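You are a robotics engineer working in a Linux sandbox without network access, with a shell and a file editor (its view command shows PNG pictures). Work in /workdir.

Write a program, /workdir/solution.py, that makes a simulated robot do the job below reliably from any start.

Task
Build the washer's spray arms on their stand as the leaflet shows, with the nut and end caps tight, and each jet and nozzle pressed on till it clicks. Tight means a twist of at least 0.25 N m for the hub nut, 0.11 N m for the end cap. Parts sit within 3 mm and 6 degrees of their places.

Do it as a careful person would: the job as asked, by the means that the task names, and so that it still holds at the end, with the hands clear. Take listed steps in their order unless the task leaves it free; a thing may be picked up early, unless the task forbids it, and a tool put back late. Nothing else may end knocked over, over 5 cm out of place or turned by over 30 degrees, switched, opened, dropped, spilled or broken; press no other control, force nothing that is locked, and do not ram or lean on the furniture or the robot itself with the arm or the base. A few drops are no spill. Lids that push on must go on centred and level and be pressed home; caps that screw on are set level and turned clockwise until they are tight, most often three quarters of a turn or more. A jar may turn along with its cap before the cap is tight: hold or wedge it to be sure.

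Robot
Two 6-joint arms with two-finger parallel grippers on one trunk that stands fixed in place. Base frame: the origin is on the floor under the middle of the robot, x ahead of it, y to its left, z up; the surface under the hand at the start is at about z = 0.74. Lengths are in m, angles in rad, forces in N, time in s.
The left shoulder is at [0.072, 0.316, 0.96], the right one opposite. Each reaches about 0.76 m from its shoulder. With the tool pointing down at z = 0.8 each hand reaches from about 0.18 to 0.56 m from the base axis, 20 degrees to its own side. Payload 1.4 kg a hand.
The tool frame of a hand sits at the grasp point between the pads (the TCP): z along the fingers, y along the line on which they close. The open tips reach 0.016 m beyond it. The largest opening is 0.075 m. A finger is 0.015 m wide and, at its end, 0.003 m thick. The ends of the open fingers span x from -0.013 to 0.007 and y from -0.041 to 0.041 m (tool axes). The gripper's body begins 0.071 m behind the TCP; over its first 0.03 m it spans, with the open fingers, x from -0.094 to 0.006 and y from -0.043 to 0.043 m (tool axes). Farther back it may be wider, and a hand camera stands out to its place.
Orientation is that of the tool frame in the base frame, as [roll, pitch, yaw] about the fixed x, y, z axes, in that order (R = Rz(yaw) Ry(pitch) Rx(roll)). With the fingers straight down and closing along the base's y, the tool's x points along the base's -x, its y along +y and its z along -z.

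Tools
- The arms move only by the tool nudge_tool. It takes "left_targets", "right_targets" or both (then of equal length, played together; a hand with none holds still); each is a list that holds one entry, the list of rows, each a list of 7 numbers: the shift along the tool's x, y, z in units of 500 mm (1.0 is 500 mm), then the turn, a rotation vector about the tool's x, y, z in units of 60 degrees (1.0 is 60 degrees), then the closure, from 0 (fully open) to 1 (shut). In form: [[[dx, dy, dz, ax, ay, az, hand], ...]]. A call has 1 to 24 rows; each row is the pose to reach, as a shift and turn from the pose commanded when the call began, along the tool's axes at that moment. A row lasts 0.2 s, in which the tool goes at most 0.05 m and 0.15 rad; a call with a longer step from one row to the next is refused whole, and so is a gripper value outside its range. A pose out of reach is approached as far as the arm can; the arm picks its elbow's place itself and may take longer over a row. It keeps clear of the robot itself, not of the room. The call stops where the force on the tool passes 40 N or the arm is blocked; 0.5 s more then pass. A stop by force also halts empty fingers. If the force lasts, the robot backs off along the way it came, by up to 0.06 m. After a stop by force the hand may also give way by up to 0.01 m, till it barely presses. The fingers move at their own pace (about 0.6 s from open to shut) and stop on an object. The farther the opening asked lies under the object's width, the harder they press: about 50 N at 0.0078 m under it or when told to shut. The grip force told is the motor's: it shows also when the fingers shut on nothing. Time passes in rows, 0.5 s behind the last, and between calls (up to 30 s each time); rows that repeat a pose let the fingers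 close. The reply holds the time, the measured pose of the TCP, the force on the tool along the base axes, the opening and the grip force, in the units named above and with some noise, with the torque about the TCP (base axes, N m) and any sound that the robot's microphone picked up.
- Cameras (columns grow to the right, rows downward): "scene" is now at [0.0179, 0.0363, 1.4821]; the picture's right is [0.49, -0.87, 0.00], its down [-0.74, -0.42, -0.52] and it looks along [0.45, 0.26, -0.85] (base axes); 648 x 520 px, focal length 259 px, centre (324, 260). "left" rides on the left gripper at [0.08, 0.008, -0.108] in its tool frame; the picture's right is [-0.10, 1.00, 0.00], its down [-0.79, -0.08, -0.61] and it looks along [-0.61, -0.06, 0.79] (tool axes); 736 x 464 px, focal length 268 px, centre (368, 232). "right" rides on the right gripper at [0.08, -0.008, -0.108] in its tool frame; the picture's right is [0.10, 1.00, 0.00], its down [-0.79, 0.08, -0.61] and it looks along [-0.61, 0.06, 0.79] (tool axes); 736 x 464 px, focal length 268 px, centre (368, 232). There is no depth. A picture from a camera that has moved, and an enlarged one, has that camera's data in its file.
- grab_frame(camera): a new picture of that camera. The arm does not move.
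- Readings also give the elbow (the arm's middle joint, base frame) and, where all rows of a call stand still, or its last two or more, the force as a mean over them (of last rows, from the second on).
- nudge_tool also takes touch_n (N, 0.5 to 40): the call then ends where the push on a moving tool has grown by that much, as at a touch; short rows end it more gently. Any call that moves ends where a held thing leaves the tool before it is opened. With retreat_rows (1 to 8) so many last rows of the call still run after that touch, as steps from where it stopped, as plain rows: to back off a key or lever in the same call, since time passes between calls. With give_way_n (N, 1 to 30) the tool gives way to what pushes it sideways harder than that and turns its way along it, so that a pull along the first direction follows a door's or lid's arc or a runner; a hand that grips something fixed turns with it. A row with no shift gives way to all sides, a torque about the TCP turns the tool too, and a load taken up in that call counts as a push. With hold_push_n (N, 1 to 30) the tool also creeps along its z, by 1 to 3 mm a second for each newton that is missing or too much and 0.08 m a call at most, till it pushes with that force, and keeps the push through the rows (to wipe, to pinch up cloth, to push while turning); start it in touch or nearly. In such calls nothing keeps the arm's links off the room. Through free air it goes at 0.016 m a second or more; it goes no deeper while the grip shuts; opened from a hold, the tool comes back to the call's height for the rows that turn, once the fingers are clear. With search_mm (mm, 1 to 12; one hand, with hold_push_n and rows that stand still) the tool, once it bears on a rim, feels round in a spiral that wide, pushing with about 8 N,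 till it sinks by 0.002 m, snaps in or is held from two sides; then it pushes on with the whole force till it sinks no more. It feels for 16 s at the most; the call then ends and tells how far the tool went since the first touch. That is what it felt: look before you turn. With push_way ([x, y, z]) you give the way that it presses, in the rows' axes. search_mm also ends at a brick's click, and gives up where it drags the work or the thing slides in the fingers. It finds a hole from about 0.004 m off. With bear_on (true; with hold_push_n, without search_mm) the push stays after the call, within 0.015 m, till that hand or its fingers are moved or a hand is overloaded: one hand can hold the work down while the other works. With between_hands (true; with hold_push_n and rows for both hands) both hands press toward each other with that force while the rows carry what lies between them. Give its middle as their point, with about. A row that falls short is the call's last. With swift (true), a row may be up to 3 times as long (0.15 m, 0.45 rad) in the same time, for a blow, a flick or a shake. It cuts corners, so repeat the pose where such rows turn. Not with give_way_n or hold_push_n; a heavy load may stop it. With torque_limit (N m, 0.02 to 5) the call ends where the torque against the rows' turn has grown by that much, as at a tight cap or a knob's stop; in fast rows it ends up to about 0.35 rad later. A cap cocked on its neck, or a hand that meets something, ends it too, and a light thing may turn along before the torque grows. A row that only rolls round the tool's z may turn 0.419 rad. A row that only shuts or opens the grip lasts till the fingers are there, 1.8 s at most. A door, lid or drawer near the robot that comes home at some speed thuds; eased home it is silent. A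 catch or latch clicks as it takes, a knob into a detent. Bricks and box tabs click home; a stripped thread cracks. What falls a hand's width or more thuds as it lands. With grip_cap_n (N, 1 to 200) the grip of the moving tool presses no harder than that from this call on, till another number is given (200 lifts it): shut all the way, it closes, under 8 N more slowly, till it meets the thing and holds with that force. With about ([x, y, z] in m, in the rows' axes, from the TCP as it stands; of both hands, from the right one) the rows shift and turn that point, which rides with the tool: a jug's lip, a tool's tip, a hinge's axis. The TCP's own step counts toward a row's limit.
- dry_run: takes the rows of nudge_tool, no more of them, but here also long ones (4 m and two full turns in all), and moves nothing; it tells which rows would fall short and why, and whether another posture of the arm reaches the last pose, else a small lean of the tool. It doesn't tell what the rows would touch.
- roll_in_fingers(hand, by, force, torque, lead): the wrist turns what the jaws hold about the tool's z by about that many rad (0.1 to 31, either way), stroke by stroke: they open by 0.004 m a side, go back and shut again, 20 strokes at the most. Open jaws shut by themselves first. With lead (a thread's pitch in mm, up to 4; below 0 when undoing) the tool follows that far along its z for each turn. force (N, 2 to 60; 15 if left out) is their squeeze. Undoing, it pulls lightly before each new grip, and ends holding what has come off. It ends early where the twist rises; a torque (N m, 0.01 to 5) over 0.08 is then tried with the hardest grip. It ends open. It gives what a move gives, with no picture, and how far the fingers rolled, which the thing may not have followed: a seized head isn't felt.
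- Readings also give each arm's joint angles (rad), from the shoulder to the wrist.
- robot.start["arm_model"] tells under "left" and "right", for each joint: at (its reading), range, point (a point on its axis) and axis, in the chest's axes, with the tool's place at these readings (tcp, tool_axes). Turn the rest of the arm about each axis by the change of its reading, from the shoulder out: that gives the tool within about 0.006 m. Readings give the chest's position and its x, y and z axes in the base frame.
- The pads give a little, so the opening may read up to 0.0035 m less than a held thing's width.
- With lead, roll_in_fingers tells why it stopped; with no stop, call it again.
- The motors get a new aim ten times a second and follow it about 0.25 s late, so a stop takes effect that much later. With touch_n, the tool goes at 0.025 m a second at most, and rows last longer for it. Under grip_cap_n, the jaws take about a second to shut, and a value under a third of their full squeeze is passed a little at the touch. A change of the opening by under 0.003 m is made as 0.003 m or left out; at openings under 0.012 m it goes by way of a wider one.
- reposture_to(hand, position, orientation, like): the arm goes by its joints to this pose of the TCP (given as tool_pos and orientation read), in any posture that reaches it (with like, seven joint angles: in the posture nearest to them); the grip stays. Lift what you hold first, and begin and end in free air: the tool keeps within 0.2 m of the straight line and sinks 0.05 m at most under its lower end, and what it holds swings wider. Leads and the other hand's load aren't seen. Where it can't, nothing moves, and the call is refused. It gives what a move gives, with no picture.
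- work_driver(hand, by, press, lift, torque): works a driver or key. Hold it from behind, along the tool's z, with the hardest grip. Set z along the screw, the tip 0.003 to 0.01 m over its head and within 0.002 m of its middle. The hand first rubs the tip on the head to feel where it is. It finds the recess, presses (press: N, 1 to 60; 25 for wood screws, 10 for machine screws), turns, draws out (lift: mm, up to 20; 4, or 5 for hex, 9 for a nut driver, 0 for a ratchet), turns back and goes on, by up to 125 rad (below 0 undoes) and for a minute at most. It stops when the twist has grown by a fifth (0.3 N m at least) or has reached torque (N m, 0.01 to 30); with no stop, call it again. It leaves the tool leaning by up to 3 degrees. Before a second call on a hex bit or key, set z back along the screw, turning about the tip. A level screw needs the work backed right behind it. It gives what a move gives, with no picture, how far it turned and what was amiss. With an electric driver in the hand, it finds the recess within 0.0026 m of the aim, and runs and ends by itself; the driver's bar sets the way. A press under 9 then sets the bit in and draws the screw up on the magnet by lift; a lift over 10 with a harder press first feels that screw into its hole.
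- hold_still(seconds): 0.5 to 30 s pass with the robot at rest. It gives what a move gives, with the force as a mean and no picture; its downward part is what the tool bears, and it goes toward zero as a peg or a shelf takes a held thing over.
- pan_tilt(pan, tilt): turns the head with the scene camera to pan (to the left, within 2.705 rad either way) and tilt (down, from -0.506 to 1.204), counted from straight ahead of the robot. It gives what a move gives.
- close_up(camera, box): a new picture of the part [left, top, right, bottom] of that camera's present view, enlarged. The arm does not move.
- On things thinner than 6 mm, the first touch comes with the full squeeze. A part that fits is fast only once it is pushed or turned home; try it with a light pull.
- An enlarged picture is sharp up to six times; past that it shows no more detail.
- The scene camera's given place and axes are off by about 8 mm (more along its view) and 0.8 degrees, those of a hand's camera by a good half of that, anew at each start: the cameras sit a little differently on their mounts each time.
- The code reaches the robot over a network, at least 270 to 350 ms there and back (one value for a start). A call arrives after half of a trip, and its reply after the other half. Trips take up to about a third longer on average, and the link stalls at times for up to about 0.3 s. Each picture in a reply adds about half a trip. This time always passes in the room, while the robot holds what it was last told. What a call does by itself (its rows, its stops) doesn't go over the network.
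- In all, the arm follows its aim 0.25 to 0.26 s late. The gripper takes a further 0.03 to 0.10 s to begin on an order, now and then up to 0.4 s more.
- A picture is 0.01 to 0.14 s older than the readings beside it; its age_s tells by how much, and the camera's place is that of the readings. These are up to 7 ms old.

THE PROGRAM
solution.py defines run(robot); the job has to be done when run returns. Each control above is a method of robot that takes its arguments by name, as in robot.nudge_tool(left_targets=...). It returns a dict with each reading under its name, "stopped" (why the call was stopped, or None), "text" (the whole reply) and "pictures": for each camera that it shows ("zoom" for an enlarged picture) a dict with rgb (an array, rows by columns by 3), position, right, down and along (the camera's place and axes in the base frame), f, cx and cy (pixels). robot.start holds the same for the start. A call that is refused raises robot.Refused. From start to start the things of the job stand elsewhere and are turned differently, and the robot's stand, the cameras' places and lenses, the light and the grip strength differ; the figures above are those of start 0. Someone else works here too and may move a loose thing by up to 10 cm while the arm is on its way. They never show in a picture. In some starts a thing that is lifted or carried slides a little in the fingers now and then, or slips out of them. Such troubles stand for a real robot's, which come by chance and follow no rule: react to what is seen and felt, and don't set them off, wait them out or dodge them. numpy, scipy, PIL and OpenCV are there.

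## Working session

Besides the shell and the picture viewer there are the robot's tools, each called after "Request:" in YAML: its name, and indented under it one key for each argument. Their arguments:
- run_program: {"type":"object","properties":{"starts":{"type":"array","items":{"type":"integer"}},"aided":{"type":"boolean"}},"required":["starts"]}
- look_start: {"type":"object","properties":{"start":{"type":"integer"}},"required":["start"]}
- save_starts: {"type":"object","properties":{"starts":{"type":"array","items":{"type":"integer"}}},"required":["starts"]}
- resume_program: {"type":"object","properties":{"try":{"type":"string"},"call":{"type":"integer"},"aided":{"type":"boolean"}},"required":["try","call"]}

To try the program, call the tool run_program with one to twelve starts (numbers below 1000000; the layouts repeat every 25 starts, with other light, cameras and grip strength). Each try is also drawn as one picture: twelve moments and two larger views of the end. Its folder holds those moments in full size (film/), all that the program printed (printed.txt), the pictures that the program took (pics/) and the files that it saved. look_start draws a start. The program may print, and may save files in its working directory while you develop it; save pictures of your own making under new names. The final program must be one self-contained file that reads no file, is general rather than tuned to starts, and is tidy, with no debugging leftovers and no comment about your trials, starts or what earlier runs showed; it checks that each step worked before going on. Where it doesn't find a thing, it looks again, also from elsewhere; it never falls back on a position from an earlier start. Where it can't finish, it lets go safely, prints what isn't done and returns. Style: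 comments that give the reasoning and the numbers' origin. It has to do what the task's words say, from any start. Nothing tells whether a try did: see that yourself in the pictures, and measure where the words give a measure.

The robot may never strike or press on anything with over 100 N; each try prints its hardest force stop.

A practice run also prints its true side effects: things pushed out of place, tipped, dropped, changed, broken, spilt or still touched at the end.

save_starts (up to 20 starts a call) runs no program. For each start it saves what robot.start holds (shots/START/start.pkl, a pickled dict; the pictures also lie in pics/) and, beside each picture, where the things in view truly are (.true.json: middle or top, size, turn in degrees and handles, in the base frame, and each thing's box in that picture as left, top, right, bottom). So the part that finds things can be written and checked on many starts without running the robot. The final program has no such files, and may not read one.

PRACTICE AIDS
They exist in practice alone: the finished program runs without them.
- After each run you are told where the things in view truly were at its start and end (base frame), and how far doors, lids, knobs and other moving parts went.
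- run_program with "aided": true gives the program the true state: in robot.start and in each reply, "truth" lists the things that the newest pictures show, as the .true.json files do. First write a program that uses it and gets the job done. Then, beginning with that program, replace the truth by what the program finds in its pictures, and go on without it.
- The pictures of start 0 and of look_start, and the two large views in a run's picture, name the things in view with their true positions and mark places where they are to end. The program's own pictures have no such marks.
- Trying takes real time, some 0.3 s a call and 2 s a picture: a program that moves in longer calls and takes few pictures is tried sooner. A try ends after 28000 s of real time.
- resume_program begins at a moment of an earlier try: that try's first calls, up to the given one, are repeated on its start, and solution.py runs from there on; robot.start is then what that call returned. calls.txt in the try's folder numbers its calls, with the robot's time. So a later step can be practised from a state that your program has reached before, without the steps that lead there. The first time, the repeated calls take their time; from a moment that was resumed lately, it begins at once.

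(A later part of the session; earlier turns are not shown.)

```bash
cd /workdir/src; ls; wc -l *.py | tail -30; cp -r /workdir/src /workdir/dev/src_ctx16_begin; cat h_bench.py
```

```text
a_geo.py
b_vis.py
build.sh
c_parts.py
d_arm.py
dbg.py
e_plan.py
ed.py
f.sh
f_cal.py
fake.py
fin.py
g_find.py
h_bench.py
harness.py
i_hands.py
j_mount.py
k_survey.py
l_job.py
lay.py
lint.py
m.py
mk.sh
o.sh
q_run.py
r1.py
r2.py
r3.py
r4.py
replay.py
s.sh
shp.py
shp2.py
sv.py
t1.py
t10.py
t11.py
t12.py
t13.py
t14.py
t15.py
t16.py
t17.py
t18.py
t19.py
t2.py
t20.py
t21.py
t22.py
t23.py
t24.py
t25.py
t26.py
t27.py
t28.py
t29.py
t3.py
t30.py
t31.py
t32.py
t33.py
t34.py
t35.py
t36.py
t37.py
t38.py
t39.py
t4.py
t40.py
t41.py
t42.py
t43.py
t44.py
t45.py
t46.py
t47.py
t48.py
t49.py
t5.py
t50.py
t51.py
t52.py
t53.py
t54.py
t55.py
t56.py
t57.py
t58.py
t59.py
t6.py
t60.py
t61.py
t62.py
t63.py
t64.py
t65.py
t66.py
t67.py
t68.py
t69.py
t7.py
t70.py
t71.py
t72.py
t73.py
t74.py
t75.py
t76.py
t77.py
t78.py
t79.py
t8.py
t80.py
t81.py
t82.py
t83.py
t9.py
unused.py
w.txt
w1.txt
w2.txt
x_truth.py
y_e10.py
y_e11.py
y_e12.py
y_e13.py
y_e14.py
y_e15.py
y_e7.py
y_e8.py
y_e9.py
y_p1.py
y_res.py
y_run.py
y_s1.py
z_exp.py
    25 t73.py
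    20 t74.py
    16 t75.py
    22 t76.py
    13 t77.py
    34 t78.py
    24 t79.py
    19 t8.py
    12 t80.py
    18 t81.py
    24 t82.py
    15 t83.py
    10 t9.py
    16 unused.py
    21 x_truth.py
    74 y_e10.py
    67 y_e11.py
    74 y_e12.py
    74 y_e13.py
    69 y_e14.py
    22 y_e15.py
    45 y_e7.py
    31 y_e8.py
    31 y_e9.py
    17 y_p1.py
    22 y_res.py
    19 y_run.py
    22 y_s1.py
    36 z_exp.py
  5055 total
from g_find import *
# ---------------------------------------------------------------- the bench as a whole

STUD_TOP = 0.123


class Seat:
    """Where a part belongs: at (x, z) on the stand or on an arm, going on over a tip at `entry`.
    It stays `catch` too high until it is screwed or pressed."""

    def __init__(self, kind, on, x, z, entry, catch=0., yaw=0):
        self.kind, self.on, self.part = kind, on, None
        self.T, self.depth, self.catch = pose(rz(yaw * DEG), np.array([x, 0, z]) * MM), (entry - z) * MM, catch * MM
        self.turned = 0.        # how far its part has been screwed on
        # The part has to pass the stud's top on its way, and hovers so that the camera sees both.
        self.tall = STUD_TOP - z * MM if on is None else self.depth
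        self.hover = self.tall + (0.018 if self.tall > self.depth + MM else 0.03)


def leaflet():
    """The seats in the leaflet's order. On the post, the parts' heights add up from the stand's collar."""
    column = [Seat(RING, None, 0, 40, 101), Seat(WASH_ARM, None, 0, 49, 101), Seat(SPACER, None, 0, 69, 101),
              Seat(RINSE_ARM, None, 0, 88, 101, yaw=90), Seat(WASHER, None, 0, 102, 123),
              Seat(NUT, None, 0, 105.5, 123, 10)]
    return (column + [Seat(CAP, column[1], x, 20, 30, 6) for x in NECK_X]
            + [Seat(JET, column[1], x, 20, 28, 5.3) for x in JET_X]
            + [Seat(NOZZLE, column[3], x, 14, 22, 5.3) for x in NOZZLE_X])


def level(T):
    return pose(rz(heading_of(T[:3, 0])), [*T[:2, 3], TABLE])


class Bench:
    """What is known of the table: the stand, the boards and their frame, the parts and their seats."""

    def __init__(self, stand, frame, boards):
        self.stand, self.frame, self.boards = Part(STAND, stand), frame, boards
        self.parts, self.seats = [], leaflet()
        self.reserved, self.letdowns = [], []       # room to keep free; parts that were not where they seemed
        self.fixtures = [TRUNK, (LEAFLET, frame)]
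        self.fixed = Relief(np.full(CELLS, TABLE, np.float32), self.fixtures + [NEAR_TRUNK]).heights

    def on_table(self, X, border):
        """The table reaches 0.66 m to each side of the boards' middle, and over 0.4 m along them."""
        return np.all(np.abs(apply(inv(self.frame), X)[..., :2]) < np.array([0.42, 0.66]) - border, -1)

    def loose(self, kind=None):
        return [p for p in self.parts if p.seat is None and p.grip is None and kind in (None, p.kind)]

    def missing(self):
        """The kinds of the parts whose place is not known."""
        kinds = [seat.kind for seat in self.seats]
        for part in self.parts:
            kinds.remove(part.kind)
        return kinds

    def let_down(self, kind, X):
        """How often a part of this kind was not to be had at X."""
        return sum(k is kind and norm(X - at) < 0.015 for k, at in self.letdowns)

    def room_for(self, part):
        return all(norm(part.middle - other.middle) > 0.8 * min(part.kind.radius, other.kind.radius)
                   for other in self.loose())

    def place_of(self, seat, stand=None):
        """A seat's pose in the base frame; for None, the stand's."""
        if seat is None:
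            return self.stand.T if stand is None else stand
        return self.place_of(seat.on, stand) @ seat.T

    def note(self, seat, T):
        """Notes where a mounted arm was seen, which has some play on the post, or else the stand."""
        if seat is None:
            self.stand.T = level(T)
        else:
            self.stand.T = level(pose(self.stand.T[:3, :3], T[:3, 3]))
            seat.T = pose(rz(heading_of(T[:3, 0]) - heading_of(self.stand.T[:3, 0])), seat.T[:3, 3])

    def assembly(self, *but, around=None):
        """The stand and what is on it; `around` gives a seat and the pose in which its carrier was seen."""
        stand = self.stand.T if around is None else around[1] @ inv(self.place_of(around[0].on, np.eye(4)))
        mounted = [(s.kind.shape, self.place_of(s, stand)) for s in self.seats if s.part and s.part not in but]
        return mounted + ([] if self.stand in but else [(STAND.shape, stand)])

    def edges(self):
        """The boards as they hide what lies behind them; a little low, to spare what lies on them."""
        return [(BOARD, shift(T, -1.5 * MM * UP)) for T in self.boards]

    def relief(self, *but, more=()):
        boards = [(BOARD + rests + pegs, T) for rests, pegs, T in zip(RESTS, PEGS, self.boards)]
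        parts = [(p.kind.shape, p.T) for p in self.loose() if p not in but]
        return Relief(self.fixed, boards + self.assembly(*but) + parts + list(more))

    def ground(self, kind):
        """What a part of this kind may lie on. Only the arms and the washer have rests."""
        rested = kind is WASHER or not kind.round
        boards = [(BOARD + rests * rested, T) for rests, T in zip(RESTS, self.boards)]
        relief = Relief(np.full(CELLS, TABLE, np.float32), boards + [(STAND.shape[:1], self.stand.T)])
        return lambda X: relief.height(X, None if kind.round else 1)


# ---------------------------------------------------------------- planning a part's way

MOVE = 3.       # each pick and put costs as much as this much awkwardness


def free_spots(bench, part, count, apart):
    """Places on the bare table that leave the hand room. Two in three are easy to reach for one
    hand, the others for both."""
    relief = bench.relief(part, more=bench.reserved)
    x, y = (a.ravel() for a in np.meshgrid(np.arange(0.06, 0.62, 0.02), np.arange(-0.8, 0.9, 0.02)))
    X = np.c_[x, y, np.full(len(x), TABLE)]
    around = lambda r: relief.height(X[:, None] + circle(r / MM, 0, n=12), 3).max(1) - TABLE
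    reach = np.array([norm((X - shoulder(side))[:, :2]) for side in SIDES.values()])
    cost = 20 * around(0.05) + 8 * around(0.1) + 2 * norm(X - part.middle)
    cost[(np.maximum(around(0), around(min(part.kind.radius, 0.03))) > MM) | ~bench.on_table(X, 0.1)] = np.inf
    spots = []
    while len(spots) < count and np.isfinite(cost.min()):
        needed = reach.max(0) if len(spots) % 3 == 2 else reach.min(0)
        spots.append(X[np.argmin(cost + ((needed - 0.36) / 0.1) ** 2)])
        cost[norm(X - spots[-1]) < apart] = np.inf
    return spots


def places_for(bench, part, turns):
    """Poses in which the part could be laid on the table, turned in one of these ways."""
    kind, relief = part.kind, bench.relief(part, more=bench.reserved)
    spots = free_spots(bench, part, *((6, 0.09) if kind.round else (45, 0.05)))
    poses = [resting(kind, R, X, flat(TABLE)) for X in spots for R in turns]
    return [T for T in poses if relief.height(apply(T, kind.skin), 2).max() < TABLE + MM
            and bench.on_table(apply(T, kind.skin), 0.02).all()]


def lay_downs(bench, part):
    """Poses in which the part could be laid down on its way."""
    turns = [np.eye(3)]
    if not part.kind.round:
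        turns = [rz(a) for a in np.arange(8) * np.pi / 8]
    elif part.T[2, 2] < 0.97:
        turns += [rx(np.pi)] + [rz(a) @ ry(np.pi / 2) for a in np.arange(8) * np.pi / 4]
    return places_for(bench, part, turns)


def outstretched(arm, P):
    """The cost of an elbow that is nearly straight, where the readings are at their worst."""
    return np.nan_to_num(np.maximum(0, 55 * DEG - arm.roughly(P)[:, 2]) / (15 * DEG)) ** 2


def trunk_distance(X):
    return norm(np.maximum(np.abs(X[..., :2]) - [FRONT, FLANK], 0))


def near_trunk(X):
    """The cost of a place from which a part may get pushed under the robot's body."""
    return 30 * np.maximum(0, 0.15 - trunk_distance(X))


def mounting_stances(arm, bench, seat, relief, whim):
    """As `stances`, for a part on its seat. The hand camera has to see the seat past the part."""
    T = bench.place_of(seat)
    tip = T[:3, 3] + seat.depth * UP

    def extra(arm, P):
        # The seat may turn out to be 10 mm farther off than it seems now.
        high = shift(P, seat.hover * UP + 0.01 * unit((T[:3, 3] - shoulder(arm.side)) * [1, 1, 0]))
        eyes = apply(high, [arm.lens[:3, 3]])[:, 0]
        cost = 4. * ~in_sight(relief, eyes, tip) + outstretched(arm, high) + (whim(arm, P) if whim else 0)
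        return np.where(leeway(arm.side, arm.roughly(high)) > 0.08, cost, np.inf)

    cost, P, roomy = stances(arm, seat.kind, T, relief, extra)
    cost += ((TILTS - 5 * DEG) / (20 * DEG)) ** 2
    allowed = (TILTS > -16 * DEG) & (TILTS < 41 * DEG)
    return np.where(allowed, cost, np.inf), P, roomy


def next_move(arms, bench, part, seat, whim=None):
    """The first leg of the cheapest way of the part to its seat, or, without one, to any free
    spot. Gives the arm, its stance for the pick and the put, and the pose to lay the part down
    in (None for the seat itself), or None if there is no way. `whim` adds to the cost of each
    pose, to vary a second try."""
    kind, relief = part.kind, bench.relief(part)
    picks = [stances(arm, kind, part.T, relief, whim) for arm in arms]

    def best(picks, puts, slants):
        """A part may be let go slanting by a few steps of tilt; it falls on its face then."""
        options = []
        for arm, pick, put in zip(arms, picks, puts):
            for slant in slants:
                total = pick[0] + np.roll(put[0], -slant) + 0.3 * slant ** 2 + MOVE
                i = total.argmin()
                j = (i + slant) % len(TILTS)
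                options.append((total[i], arm, (pick[1][i], pick[2][i]), (put[1][j], put[2][j])))
        return min(options, key=first)

    mounts = seat and [mounting_stances(arm, bench, seat, relief, whim) for arm in arms]
    options = [best(picks, mounts, (0,)) + (None,)] if seat else []
    if (not options or options[0][0] > 2 * MOVE + 3) and any(np.isfinite(pick[0]).any() for pick in picks):
        poses = lay_downs(bench, part)
        stops = [[stances(arm, kind, T, relief, outstretched) for arm in arms] for T in poses]
        slants = range(-3, 4) if kind.round else range(-2, 3)
        rest = np.array([best(stop, mounts, (0,))[0] if seat else MOVE * (1 - T[2, 2])
                         for stop, T in zip(stops, poses)])
        if seat and len(poses) and part.T[2, 2] < 0.97:
            table = np.array([[stance[0] for stance in stop] for stop in stops])
            eased = np.min([np.roll(table, -s, 2) + 0.3 * s ** 2 for s in slants], 0)
            legs = (table[:, None] + eased[None]).min((2, 3)) + MOVE
            for _ in range(3):
                rest = np.minimum(rest, (legs + rest).min(1))
        for stop, T, left in zip(stops, poses, rest):
            leg = best(picks, stop, slants)
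            options.append((leg[0] + left + near_trunk(T[:3, 3]),) + leg[1:] + (T,))
    choice = min(options, key=first, default=(np.inf,))
    if not np.isfinite(choice[0]):
        return None
    say('   plan', kind.name, round(choice[0], 1), choice[1].hand, 'tilts', [round(angle_between(s[0][:3, 2], -UP) / DEG) for s in choice[2:4]], 'roomy', choice[2][1], choice[3][1], 'to', None if choice[4] is None else (choice[4][:3, 3], choice[4][:3, 2]))  #DBG
    return choice[1:]


def blocker(arms, bench, part):
    """A neighbour that keeps the hands from a part and can itself be taken, or None."""
    for other in sorted(bench.loose(), key=lambda other: norm(other.middle - part.middle)):
        if other is not part and norm(other.middle - part.middle) < 0.17 + other.kind.radius:
            relief = bench.relief(part, other)
            freed = any(np.isfinite(stances(arm, part.kind, part.T, relief)[0]).any() for arm in arms)
            if freed and next_move(arms, bench, other, None):
                return other


def shoulder_distance(X):
    return np.min([norm((X - shoulder(side))[..., :2]) for side in SIDES.values()], 0)


def spare_room(bench, stand):
    """How far the seats from the nut on lie inside the space in which a hand can work on them.
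    To screw, it has to point straight down and roll by a radian at least, which by the arm's model
    it can from 0.19 to 0.46 m from its shoulder and from 72 mm off the robot's body. A plug
    allows some slant."""
    rooms = []
    for seat in bench.seats[5:]:
        X = bench.place_of(seat, stand)[..., :3, 3]
        near, far, off = (0.19, 0.46, 0.072) if seat.kind in (NUT, CAP) else (0.15, 0.5, 0.05)
        rooms += [shoulder_distance(X) - near, far - shoulder_distance(X), trunk_distance(X) - off]
    return np.array(rooms)


def slides(A, B):
    """The stand's poses on straight ways between these stacks of poses."""
    shares, turned = np.linspace(0, 1, 9), heading_of((inv(A) @ B)[:, :3, 0])
    return shift(A[..., None, :, :] @ pose(rz(turned[:, None] * shares)), (B - A)[:, None, :3, 3] * shares[:, None])


def plan_stand(arms, bench, detours):
    """Gives the arm, its grip on the post, and the stand's poses on the way to a place that has
    room to spare. The fingers can turn the stand only while it slides, by about 3 rad a metre,
    so a large turn may take a detour; the way is then its first leg."""
    start, plate = bench.stand.T, oblong(100, 70, 0, 15)
    plate, relief = np.vstack([plate, (plate + np.roll(plate, 1, 0)) / 2]), bench.relief(*bench.loose(), bench.stand)
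    blocked = lambda poses: relief.height(apply(poses, plate), 2).max(-1) > TABLE + MM
    turns = np.arange(-80, 81, 5) * DEG
    x, y, yaw = (a.ravel() for a in np.meshgrid(np.arange(0.24, 0.5, 0.01), np.arange(-0.2, 0.21, 0.02), turns))
    goals = pose(rz(yaw) @ start[:3, :3], np.c_[x, y + start[1, 3], np.full(len(x), TABLE)])

    def labour(T, turned):
        """The cost of a slide between each goal and T, at which the stand is turned so far."""
        length, angle = norm((goals - T)[:, :3, 3]), np.abs(yaw - turned)
        return np.where(angle < np.minimum(3 * length, 41 * DEG), 2 * angle ** 2 + 2 * length, np.inf)

    def hindrance(ways):
        parts = sum((1. if part.kind.round else 4.) * in_the_way(part, ways) for part in bench.loose())
        return np.where(blocked(ways[:, 2:]).any(1), np.inf, parts)

    # A slide ends some 12 mm off its aim; each 12 mm to spare make a further one that much less likely.
    stay = np.where(blocked(goals), np.inf, 5 * np.exp(-spare_room(bench, goals) / 0.012).sum(0))
    near = np.flatnonzero(np.isfinite(labour(start, 0)))
    ways = slides(start, goals[near])
    there, onward = labour(start, 0)[near] + hindrance(ways), stay[near]
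    for end in [np.where(yaw == a, stay, np.inf).argmin() for a in turns] * detours:
        rest = MOVE + labour(goals[end], yaw[end])[near] + stay[end]
        k = np.flatnonzero((rest < onward) & (there + rest < (there + onward).min()) & (np.abs(yaw[near]) > 14 * DEG))
        onward[k] = np.minimum(onward[k], rest[k] + hindrance(slides(goals[near[k]], goals[[end]])))
    cost = there + onward
    for way in ways[np.argsort(cost)[:min(200, np.isfinite(cost).sum())]]:
        options = []
        for arm, quarter, tilt in itertools.product(arms, range(4), np.arange(0, 50, 5) * DEG):
            grip = pose(rz(quarter * np.pi / 2)) @ grip_pose(STAND, tilt)
            options.append((effort(arm, way @ grip, relief, 0.018, 0.05).max() + tilt + quarter % 2, arm, grip))
        total, arm, grip = min(options, key=first)
        if total < 5:
            return arm, grip, way
    raise Trouble('found no place for the stand within reach')


def in_the_way(part, ways):
    """Whether a part lies in the plate's path, or where the arms will hang over it."""
    X = apply(part.T, part.kind.skin if not part.kind.round else [[0, 0, 0]])
    size = part.kind.width / 2 if part.kind.round else 0
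    local = np.abs(apply(inv(ways), X))[..., :2] - size
    within = lambda local, a, b: np.all(local < (a, b), -1).any(-1)
    at_end = local[..., -1, :, :]
    return within(local, 0.125, 0.095).any(-1) | within(at_end, 0.2, 0.06) | within(at_end, 0.05, 0.165)
```

```bash
cd /workdir/src; cat i_hands.py
```

```text
from h_bench import *
# ---------------------------------------------------------------- taking and laying down

HOVER = 0.055
PARK = np.array([0, -0.5, 1.3, 0.8, 0, 0])      # folded over the shoulder, where it hides least from the head


def fold(arm, relief):
    travel(arm, arm.true_pose(PARK, 0), relief, rest=0)
    arm.parked = True


def park(arm, bench):
    if not arm.parked:
        fold(arm, bench.relief())


def wake(arm, bench):
    """Only one arm is over the table at a time."""
    park(arm.other, bench)
    if arm.parked:
        arm.restate()       # a stop of the other arm resets this one's command, too
        arm.parked = False


def go(arm, goal, bench, rest=3):
    wake(arm, bench)
    travel(arm, goal, bench.relief(), rest)


def go_to_any(arm, goals, bench):
    """Goes to the first of these poses to which there is a way. Gives whether there was one."""
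    for goal in goals[:4]:
        with contextlib.suppress(NoWay):
            go(arm, goal, bench)
            return True
    return False


def span_of(kind, reach):
    return min(2 * (kind.radius + reach) + kind.height, 0.4)


def refit_surroundings(view, bench, part):
    """The fingers pass within millimetres of boards and neighbours, so those are measured in the
    same picture as the part."""
    for i, T in enumerate(bench.boards):
        if np.all(np.abs(apply(inv(T), part.middle)[:2]) < (0.175 + 0.05, 0.11 + 0.05)):
            prior = stiffness(np.eye(3), [0.004, 0.004, 0.002], [0.002, 0.002, 0.01])
            behind = view.behind(view.hiders + [(p.kind.shape, p.T) for p in bench.loose()])
            seen, share, _ = refine([behind], BOARD, T, T, prior, np.array([8, 6, 4, 2.5, 1.5]) * MM, DARK, 1500)
            say('      board', i, round(share, 2), mmdeg(diff(seen, T)))  #DBG
            if share > 0.6:
                bench.boards[i] = level(seen)
    for other in bench.loose():
        near = norm(other.middle - part.middle) < 0.04 + other.kind.radius + part.kind.width / 2
        if other is not part and other.kind.round and near:
            ground = flat(lowest(other.kind, other.T))
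            rating, T = locate(view, other.kind, other.middle, ground, 0.008, [other.T[:3, :3]])
            if rating > other.kind.convincing:
                other.T = shift(other.T, (middle(other.kind, T) - other.middle) * [1, 1, 0])


def inspect(arms, bench, part):
    """Finds how a part lies, from close by; if need be from a second side."""
    kind, relief = part.kind, bench.relief()
    arm = min(arms, key=lambda arm: norm(part.middle - shoulder(arm.side)))
    places = viewpoints(arm, part.middle + kind.height / 2 * UP, relief, 0.19 if kind.round else 0.24)
    others = [P for P in places if angle_between(P[:3, 0], places[0][:3, 0]) > 0.7] or places
    for place, reach in zip(places[:1] + others[:1], (0.016, 0.035)):
        go(arm, place, bench)
        view = arm.look(part.middle, max(0.13, span_of(kind, reach + 0.005)), bench.assembly())
        refit_surroundings(view, bench, part)
        view.hiders += bench.edges()
        ground = bench.ground(kind)
        rating, T = locate(view, kind, part.middle, ground, reach, attitudes(kind, part.T[:3, :3]))
        say('   inspect', kind.name, round(rating, 2), mmdeg(middle(kind, T) - part.middle), T[:3, 2], 'ground', round(lowest(kind, T), 4))  #DBG
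        show(view, [(kind.shape, T)] + [(BOARD + r + p, B) for r, p, B in zip(RESTS, PEGS, bench.boards)], 'inspect %s %.2f' % (kind.name, rating), count=kind.edge_count * 3); keep(view, 'inspect', kind=kind, pose=T)  #DBG
        if rating > kind.convincing + kind.lookalike / 2:
            part.T = squared(kind, T, ground)
            return
    bench.letdowns.append((kind, part.middle))
    raise Trouble('the %s is not where it was' % kind.name)


def fit_grip(view, kind, T, expected, trust):
    """The pose of a part in the fingers at T, its rating and the share of its edges that are met.
    The pads centre and square it, but it may lie anywhere along them, and may swivel. An outline
    alone may pass a swivel off as a change of distance, so a poor fit is tried from other starts,
    and has to beat the expected pose by `trust`."""
    X = middle(kind, expected)
    search = Search(view.patch(X, min(kind.radius, 0.12) + 0.022, np.clip(kind.radius / 28, 0.3 * MM, MM)), kind.tint)

    def fit(start, guess, prior, reaches, bonus):
        seen, share, _ = refine([view], kind.shape, start, guess, prior, np.array(reaches) * MM,
                                kind.tint, 2 * kind.edge_count)
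        rating = search.map(kind.shape, seen, 0, kind.edge_count)[0, 0]
        return share + rating + bonus, seen, rating, share

    fits = [fit(expected, expected, stiffness(np.eye(3), 0.0001, 0.002), [0.5, 0.35], trust)]
    prior = stiffness(T[:3, :3], [0.004, 0.002, 0.004], [0.03, 0.1, 0.03])
    for swivel, farther in itertools.product((0, -1, 1, -2, 2, -3, 3), (0, -0.003, 0.003)):
        guess = pose(rotm(swivel * (10 if kind.round else 2) * DEG * T[:3, 1]), X) @ shift(expected, -X)
        start = search.best(kind.shape, shift(guess, farther * unit(X - view.eye)), 0.008)[1]
        fits.append(fit(start, guess, prior, [2, 1.3, 0.8, 0.5, 0.35], -0.02 * abs(swivel) - 5 * abs(farther)))
        if fits[-1][3] > (0.88 if kind.round else 0.65):
            break
    return max(fits, key=first)[1:]


def see_grip(arm, trust=0.15):
    """Measures how the part sits between the fingers. Once that is known it seldom changes, while
    the light does; a part that has truly slid fits its old pose worse by 0.4 or more."""
    part, T = arm.held, arm.T
    kind, expected = part.kind, T @ part.grip
    view = arm.look(middle(kind, expected), span_of(kind, 0.012))
    seen, rating, share = fit_grip(view, kind, T, expected, trust)
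    say('   grip', kind.name, round(rating, 2), round(share, 2), 'change', mmdeg(diff(inv(T) @ seen, part.grip)), 'middle', mmdeg(middle(kind, inv(T) @ seen)), 'width', arm.width)  #DBG
    show(view, [(kind.shape, seen)], 'grip %s %.2f' % (kind.name, rating), count=kind.edge_count * 3); keep(view, 'grip', kind=kind, pose=seen, tool=T, width=arm.width)  #DBG
    if arm.width < kind.width - 0.005 or rating < kind.convincing - 0.15 and share < 0.5:
        raise Trouble('the %s is no longer in the fingers' % kind.name)
    part.grip = inv(T) @ seen


def approach(arm, bench, part, goal):
    """Hovers over the part for a last look. Gives the goal, moved along with the part."""
    kind, ground = part.kind, flat(lowest(part.kind, part.T))
    go(arm, backed(arm, goal, HOVER), bench)
    view = arm.look(part.middle, span_of(kind, 0.022), bench.assembly() + bench.edges())
    rating, T = locate(view, kind, part.middle, ground, 0.018, [part.T[:3, :3]])
    say('   hover', kind.name, round(rating, 2), mmdeg(diff(T, part.T)))  #DBG
    show(view, [(kind.shape, T)], 'hover %s %.2f' % (kind.name, rating), count=kind.edge_count * 3); keep(view, 'hover', kind=kind, pose=T)  #DBG
    if not kind.reversible and rating < kind.convincing + 0.1:
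        other = locate(view, kind, part.middle, ground, 0.018, attitudes(kind, T[:3, :3]))
        say('   other way round', round(other[0], 2))  #DBG
        apart = angle_between(other[1][:3, 2], T[:3, 2])
        if other[0] > max(rating + 0.1, kind.convincing) and apart > (20 if kind.round else 2) * DEG:
            part.T = squared(kind, other[1], ground)
            raise NoWay('the %s lies otherwise than it seemed' % kind.name)
    if rating < kind.convincing - 0.1:
        raise Trouble('the %s has been moved' % kind.name)
    # The size in the picture tells the height only to 2 mm, and a grip too high is worse than one too low.
    X = middle(kind, T)
    T = shift(T, view.on_level(view.project(X), min(X[2], (X[2] + part.middle[2]) / 2)) - X)
    goal = shift(goal, middle(kind, T) - part.middle) if kind.round else T @ inv(part.T) @ goal
    part.T = T
    return within_reach(arm, goal, 0.003)


def pick(arm, bench, part, stance, slack=0.002):
    """Takes the part; the fingers may stay `slack` wider than it is."""
    kind, (goal, roomy) = part.kind, stance
    arm.jaws(opening(kind, roomy))
    goal = approach(arm, bench, part, goal)
    arm.line(backed(arm, goal, 0.03), backed(arm, goal, 0.006 * (1 - abs(goal[2, 1]))))
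    arm.poise(goal, TIP, 1.3 * MM, kind.round and abs(part.T[2, 2]) > 0.9, -0.002)
    high = arm.dip(goal, TIP)
    grip = inv(arm.T) @ part.T
    if high < 0.007:
        arm.jaws(0)
    say('   shut', arm.width, arm.reply[arm.hand + '_finger_force'], mmdeg(diff(arm.T, goal)))  #DBG
    if high >= 0.007 or not -0.004 < arm.width - kind.width < slack:
        arm.jaws(opening(kind, roomy))
        arm.line(backed(arm, arm.T, HOVER))
        bench.letdowns.append((kind, part.middle))
        raise Trouble('the fingers missed the %s' % kind.name)
    part.grip, part.perched, arm.held = shift(grip, [0, -middle(kind, grip)[1], 0]), False, part
    arm.line(raised(arm, arm.T, 0.04), rest=3)


def let_go(arm, roomy, rise=0.04):
    part = arm.held
    part.T = arm.T @ part.grip
    arm.jaws(max(opening(part.kind, roomy), min(arm.width + 0.01, OPEN)))
    arm.held = part.grip = None
    arm.line(backed(arm, arm.T, rise), rest=1)


def off_table(arm, T):
    """Poses raised as far as it takes to keep the fingertips from digging into the table."""
    low = apply(T, finger_points(arm.width, arm.width)[0])[..., 2].min(-1, keepdims=True)
    return shift(T, np.maximum(TABLE - 2 * MM - low, 0) * UP)


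def lay(arm, goal, X, roomy):
    """Lets the held part down on the table at X, with the hand turned as in `goal`."""
    part = arm.held
    # Aiming 1.5 mm too low costs under a newton, and spares the part a fall.
    down = resting(part.kind, (goal @ part.grip)[:3, :3], X, flat(TABLE - 1.5 * MM))
    goal = within_reach(arm, off_table(arm, down @ inv(part.grip)), 0.02)
    arm.line(raised(arm, goal, 0.02), raised(arm, goal, 0.008))
    arm.dip(goal, TIP)
    say('   put', mmdeg(diff(arm.T, goal)))  #DBG
    let_go(arm, roomy)


def put(arm, bench, stance, T):
    part, (goal, roomy) = arm.held, stance
    go(arm, raised(arm, goal, 0.04), bench)
    see_grip(arm)
    lay(arm, goal, middle(part.kind, T), roomy)
    part.T = resting(part.kind, T[:3, :3], part.middle, flat(TABLE))


def set_down(arm, bench):
    """Lays the held part on a free spot: a spray arm flat, a round part leaning as it does now,
    or else with the hand upright."""
    part = arm.held
    part.T = arm.T @ part.grip
    leans = (part.T[:3, :3], pointing(0) @ part.grip[:3, :3]) if part.kind.round else (np.eye(3),)
    turns = [rz(a) @ R for R in leans for a in np.arange(0, 360, 20) * DEG]
    poses = np.reshape(places_for(bench, part, turns), (-1, 4, 4))
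    goals = off_table(arm, poses @ inv(part.grip))
    cost = effort(arm, shift(goals, 0.004 * UP), bench.relief(), arm.width, opening(part.kind, True))
    cost += 3 * norm(goals[:, :3, 3] - arm.T[:3, 3]) + 20 * norm(poses[:, 2, :3] - part.T[2, :3])
    cost += near_trunk(poses[:, :3, 3])
    if not np.isfinite(cost).any():
        raise Trouble('found no place to lay the %s down' % part.kind.name)
    best = cost.argmin()
    go(arm, raised(arm, goals[best], 0.04), bench)
    lay(arm, goals[best], middle(part.kind, poses[best]), True)


def lower_and_open(arm, bench):
    """The last resort: lets the held part down on whatever is under it."""
    skin = apply(arm.T @ arm.held.grip, arm.held.kind.skin)
    with contextlib.suppress(Trouble):
        arm.dip(shift(arm.T, -max(bench.relief().gap(skin, 0), 0) * UP), TIP)
    let_go(arm, True)


def hand_poses(arm, X, rolls):
    """Poses with the fingertips at X, from all the sides and slants that may come into question."""
    heading, tilt, roll = (a.ravel() for a in np.meshgrid(np.arange(-90, 91, 7.5), np.arange(-10, 73, 2), rolls))
    R = pointing(heading_of(X - shoulder(arm.side)) + heading * DEG, tilt * DEG) @ rz(roll * DEG)
    return pose(R, X - R @ TIP)


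def snatch(arms, bench, part):
    """Takes a part by any grip that holds, such as end to end, and lays it down nearer.
    Gives whether there was such a grip."""
    kind, relief, options = part.kind, bench.relief(part), []
    diagonal = np.hypot(kind.width, kind.height)
    for arm, depth, high in itertools.product(arms, (6, 3), (2, 5, 8)):
        # Fingertips that end at the middle would squirt the part out; their lower corners have to get down to it.
        P = hand_poses(arm, part.middle + high * MM * UP, [-15, 0, 15]) @ pose(p=[0, 0, depth * MM])
        corners = apply(P, [TIP])[:, 0, 2] - 7 * MM * np.abs(P[:, 2, 0]) + kind.width / 2 * np.abs(P[:, 2, 1])
        askew = np.sin(2 * angle_between(P[:, :3, 1], part.T[:3, 2])) ** 2
        cost = effort(arm, P, relief, kind.width, opening(kind, True))
        cost += 2 * askew + np.abs(P[:, 2, 0]) - depth / 2 + high / 4
        cost[corners > part.middle[2] + 1.5 * MM] = np.inf
        options.append((cost.min(), arm, P[cost.argmin()]))
    cost, arm, goal = min(options, key=first)
    say('   snatch', round(cost, 1), arm.hand, 'tilt', round(angle_between(goal[:3, 2], -UP) / DEG), 'askew', round(angle_between(goal[:3, 1], part.T[:3, 2]) / DEG), goal[2, 1].round(2), mmdeg(apply(goal, TIP) - part.middle))  #DBG
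    if np.isfinite(cost):
        pick(arm, bench, part, (goal, True), diagonal + 0.002 - kind.width)
        set_down(arm, bench)
    return np.isfinite(cost)


def pinch(arms, bench, part):
    """Takes a leaning spray arm less deeply than usual, so that the lower finger keeps off the
    ground, and lays it flat. Gives whether there was such a grip."""
    relief = bench.relief(part)
    for shallower in (1.5, 3, 4.5):
        options = [(*stance, arm) for arm in arms
                   for stance in zip(*stances(arm, part.kind, part.T @ pose(p=shallower * MM * UP), relief))]
        cost, goal, roomy, arm = min(options, key=first)
        if np.isfinite(cost):
            say('   pinch', shallower, round(cost, 1), arm.hand, roomy)  #DBG
            pick(arm, bench, part, (goal, roomy))
            see_grip(arm, 0)
            set_down(arm, bench)
            return True
    return False


def lies_flat(part):
    return not part.kind.round and part.T[2, 2] > np.cos(20 * DEG)


def pulls(arms, bench, part, arm, relief):
    """The ways to draw a part: where the fingertips begin, their stroke, and its cost."""
    kind, X = part.kind, part.middle
    rim = apply(part.T, kind.points[np.abs(kind.points[:, 0]) < 0.6 * kind.width])
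    top, home = rim[:, 2].max(), unit((shoulder(arm.side) - X) * [1, 1, 0])
    if not (kind.round or lies_flat(part)):
        # A spray arm that is rolled over is drawn toward its underside, on to which it then falls.
        way = unit(-part.T[:3, 2] * [1, 1, 0])
        behind = 0.004 - ((rim[rim[:, 2] > top - 0.006] - X) @ way).min()
        yield np.r_[(X - behind * way)[:2], top - 0.003], 0.03 * way, 0
        return
    for angle in np.arange(-180, 180, 22.5) * DEG:
        way = rz(angle) @ home
        path = X + np.arange(1, 11)[:, None] * 0.005 * way
        clear = relief.height(path[:, None] + circle(kind.width / 2 / MM, 0, n=8), 0).max(1) < rim[:, 2].min() + 0.003
        length = 0.005 * np.argmin(np.r_[clear & bench.on_table(path, 0.05), False])
        if length > 0.015 and kind.round:
            yield np.r_[(X - 0.6 * kind.width * way)[:2], top], length * way, 2 * angle ** 2 + 100 * (0.05 - length)
        elif length > 0.015:
            # One that lies flat is hooked by the hole in its hub, and drawn to where it can be gripped.
            there = shift(part.T, (length - 0.01) * way)
            cost = min(stances(hand, kind, there, relief)[0].min() for hand in arms)
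            yield np.r_[X[:2], top - 0.002], length * way, min(cost, 20)


def rake(arms, bench, part):
    """Draws a part some centimetres nearer, or away from its neighbours, with the shut fingers
    on the far edge of its top. On its side the hand reaches 3 cm farther than it can grip."""
    kind, relief, options = part.kind, bench.relief(part), []
    for arm in arms:
        for X, stroke, cost in pulls(arms, bench, part, arm, relief):
            P = hand_poses(arm, X, [-90, 0, 90])
            P = shift(P, (X[2] - apply(P, finger_points(0, 0)[0])[..., 2].min(1))[:, None] * UP)
            cost += sum(effort(arm, shift(P, d - 0.004 * UP), relief, 0, 0, upright=False) for d in (0, stroke))
            # Fingers hook best when upright, and rake best when they point against the stroke.
            cost += 2 * P[:, :3, 2] @ (4 * UP if lies_flat(part) else unit(stroke))
            options.append((cost.min(), arm, P[cost.argmin()], stroke))
    cost, arm, goal, stroke = min(options, key=first, default=(np.inf, None, None, None))
    if not np.isfinite(cost):
        raise Trouble('no hand can get at the %s' % kind.name)
    say('   rake', round(cost, 1), arm.hand, mmdeg(stroke), 'tilt', round(angle_between(goal[:3, 2], -UP) / DEG), goal[:3, 0])  #DBG
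    arm.jaws(0)
    goal = approach(arm, bench, part, goal)
    arm.line(raised(arm, goal, 0.025), raised(arm, goal, 0.006))
    arm.settle(goal, TIP, 2 * MM)
    arm.line(shift(goal, -0.004 * UP), shift(goal, stroke - 0.005 * UP), step=0.005)
    say('   raked', mmdeg(diff(arm.T, goal)))  #DBG
    arm.line(raised(arm, arm.T, 0.04))
    # It slips from under the fingers at some point.
    part.T = shift(part.T, (0.7 if lies_flat(part) else 0.4) * stroke)


def drag_stand(arm, bench, grip, way):
    """Slides the stand along the table by its post."""
    arm.jaws(0.05)
    go(arm, raised(arm, bench.stand.T @ grip, 0.1), bench)
    T = see_stand(arm, bench)
    goal = T @ grip
    arm.line(raised(arm, goal, 0.06), goal)
    arm.settle(goal, TIP, 2 * MM)
    arm.jaws(0)
    say('   post', arm.width, mmdeg(diff(arm.T, goal)))  #DBG
    if arm.width > 0.012:
        grip = inv(T) @ arm.T
        # The first steps only bend the soft joints, till they pull with the 20 N that it takes.
        path = steps(T, shift(way[-1], (T[2, 3] - TABLE) * UP), 0.02, 0.07)
        for P in path[:1] + path + path[-1:]:
            arm.strain(P @ grip)
            say('   dragged', mmdeg(diff(arm.T, P @ grip)), arm.reply[arm.hand + '_force'], arm.width)  #DBG
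        for _ in range(3):
            if norm((path[-1] @ grip - arm.T)[:2, 3]) > 0.01:
                arm.strain(path[-1] @ grip)
                say('   dragged on', mmdeg(diff(arm.T, P @ grip)), arm.reply[arm.hand + '_force'], arm.width)  #DBG
        arm.relax()
        bench.stand.T = level(arm.T @ inv(grip))
    arm.jaws(0.05)
    arm.line(raised(arm, arm.T, 0.1), rest=3)
    bench.stand.T = level(see_stand(arm, bench))


def see_stand(arm, bench):
    view = arm.look(bench.stand.T[:3, 3] + 0.03 * UP, 0.26, bench.assembly(bench.stand))
    seen = sight_stand(view, bench.stand.T, 0.025, 31 * DEG)
    show(view, [(STAND.shape, seen[0] if seen else bench.stand.T)], 'stand', count=1500)  #DBG
    if not seen:
        raise Trouble('the stand is not where it was')
    return seen[0]
```

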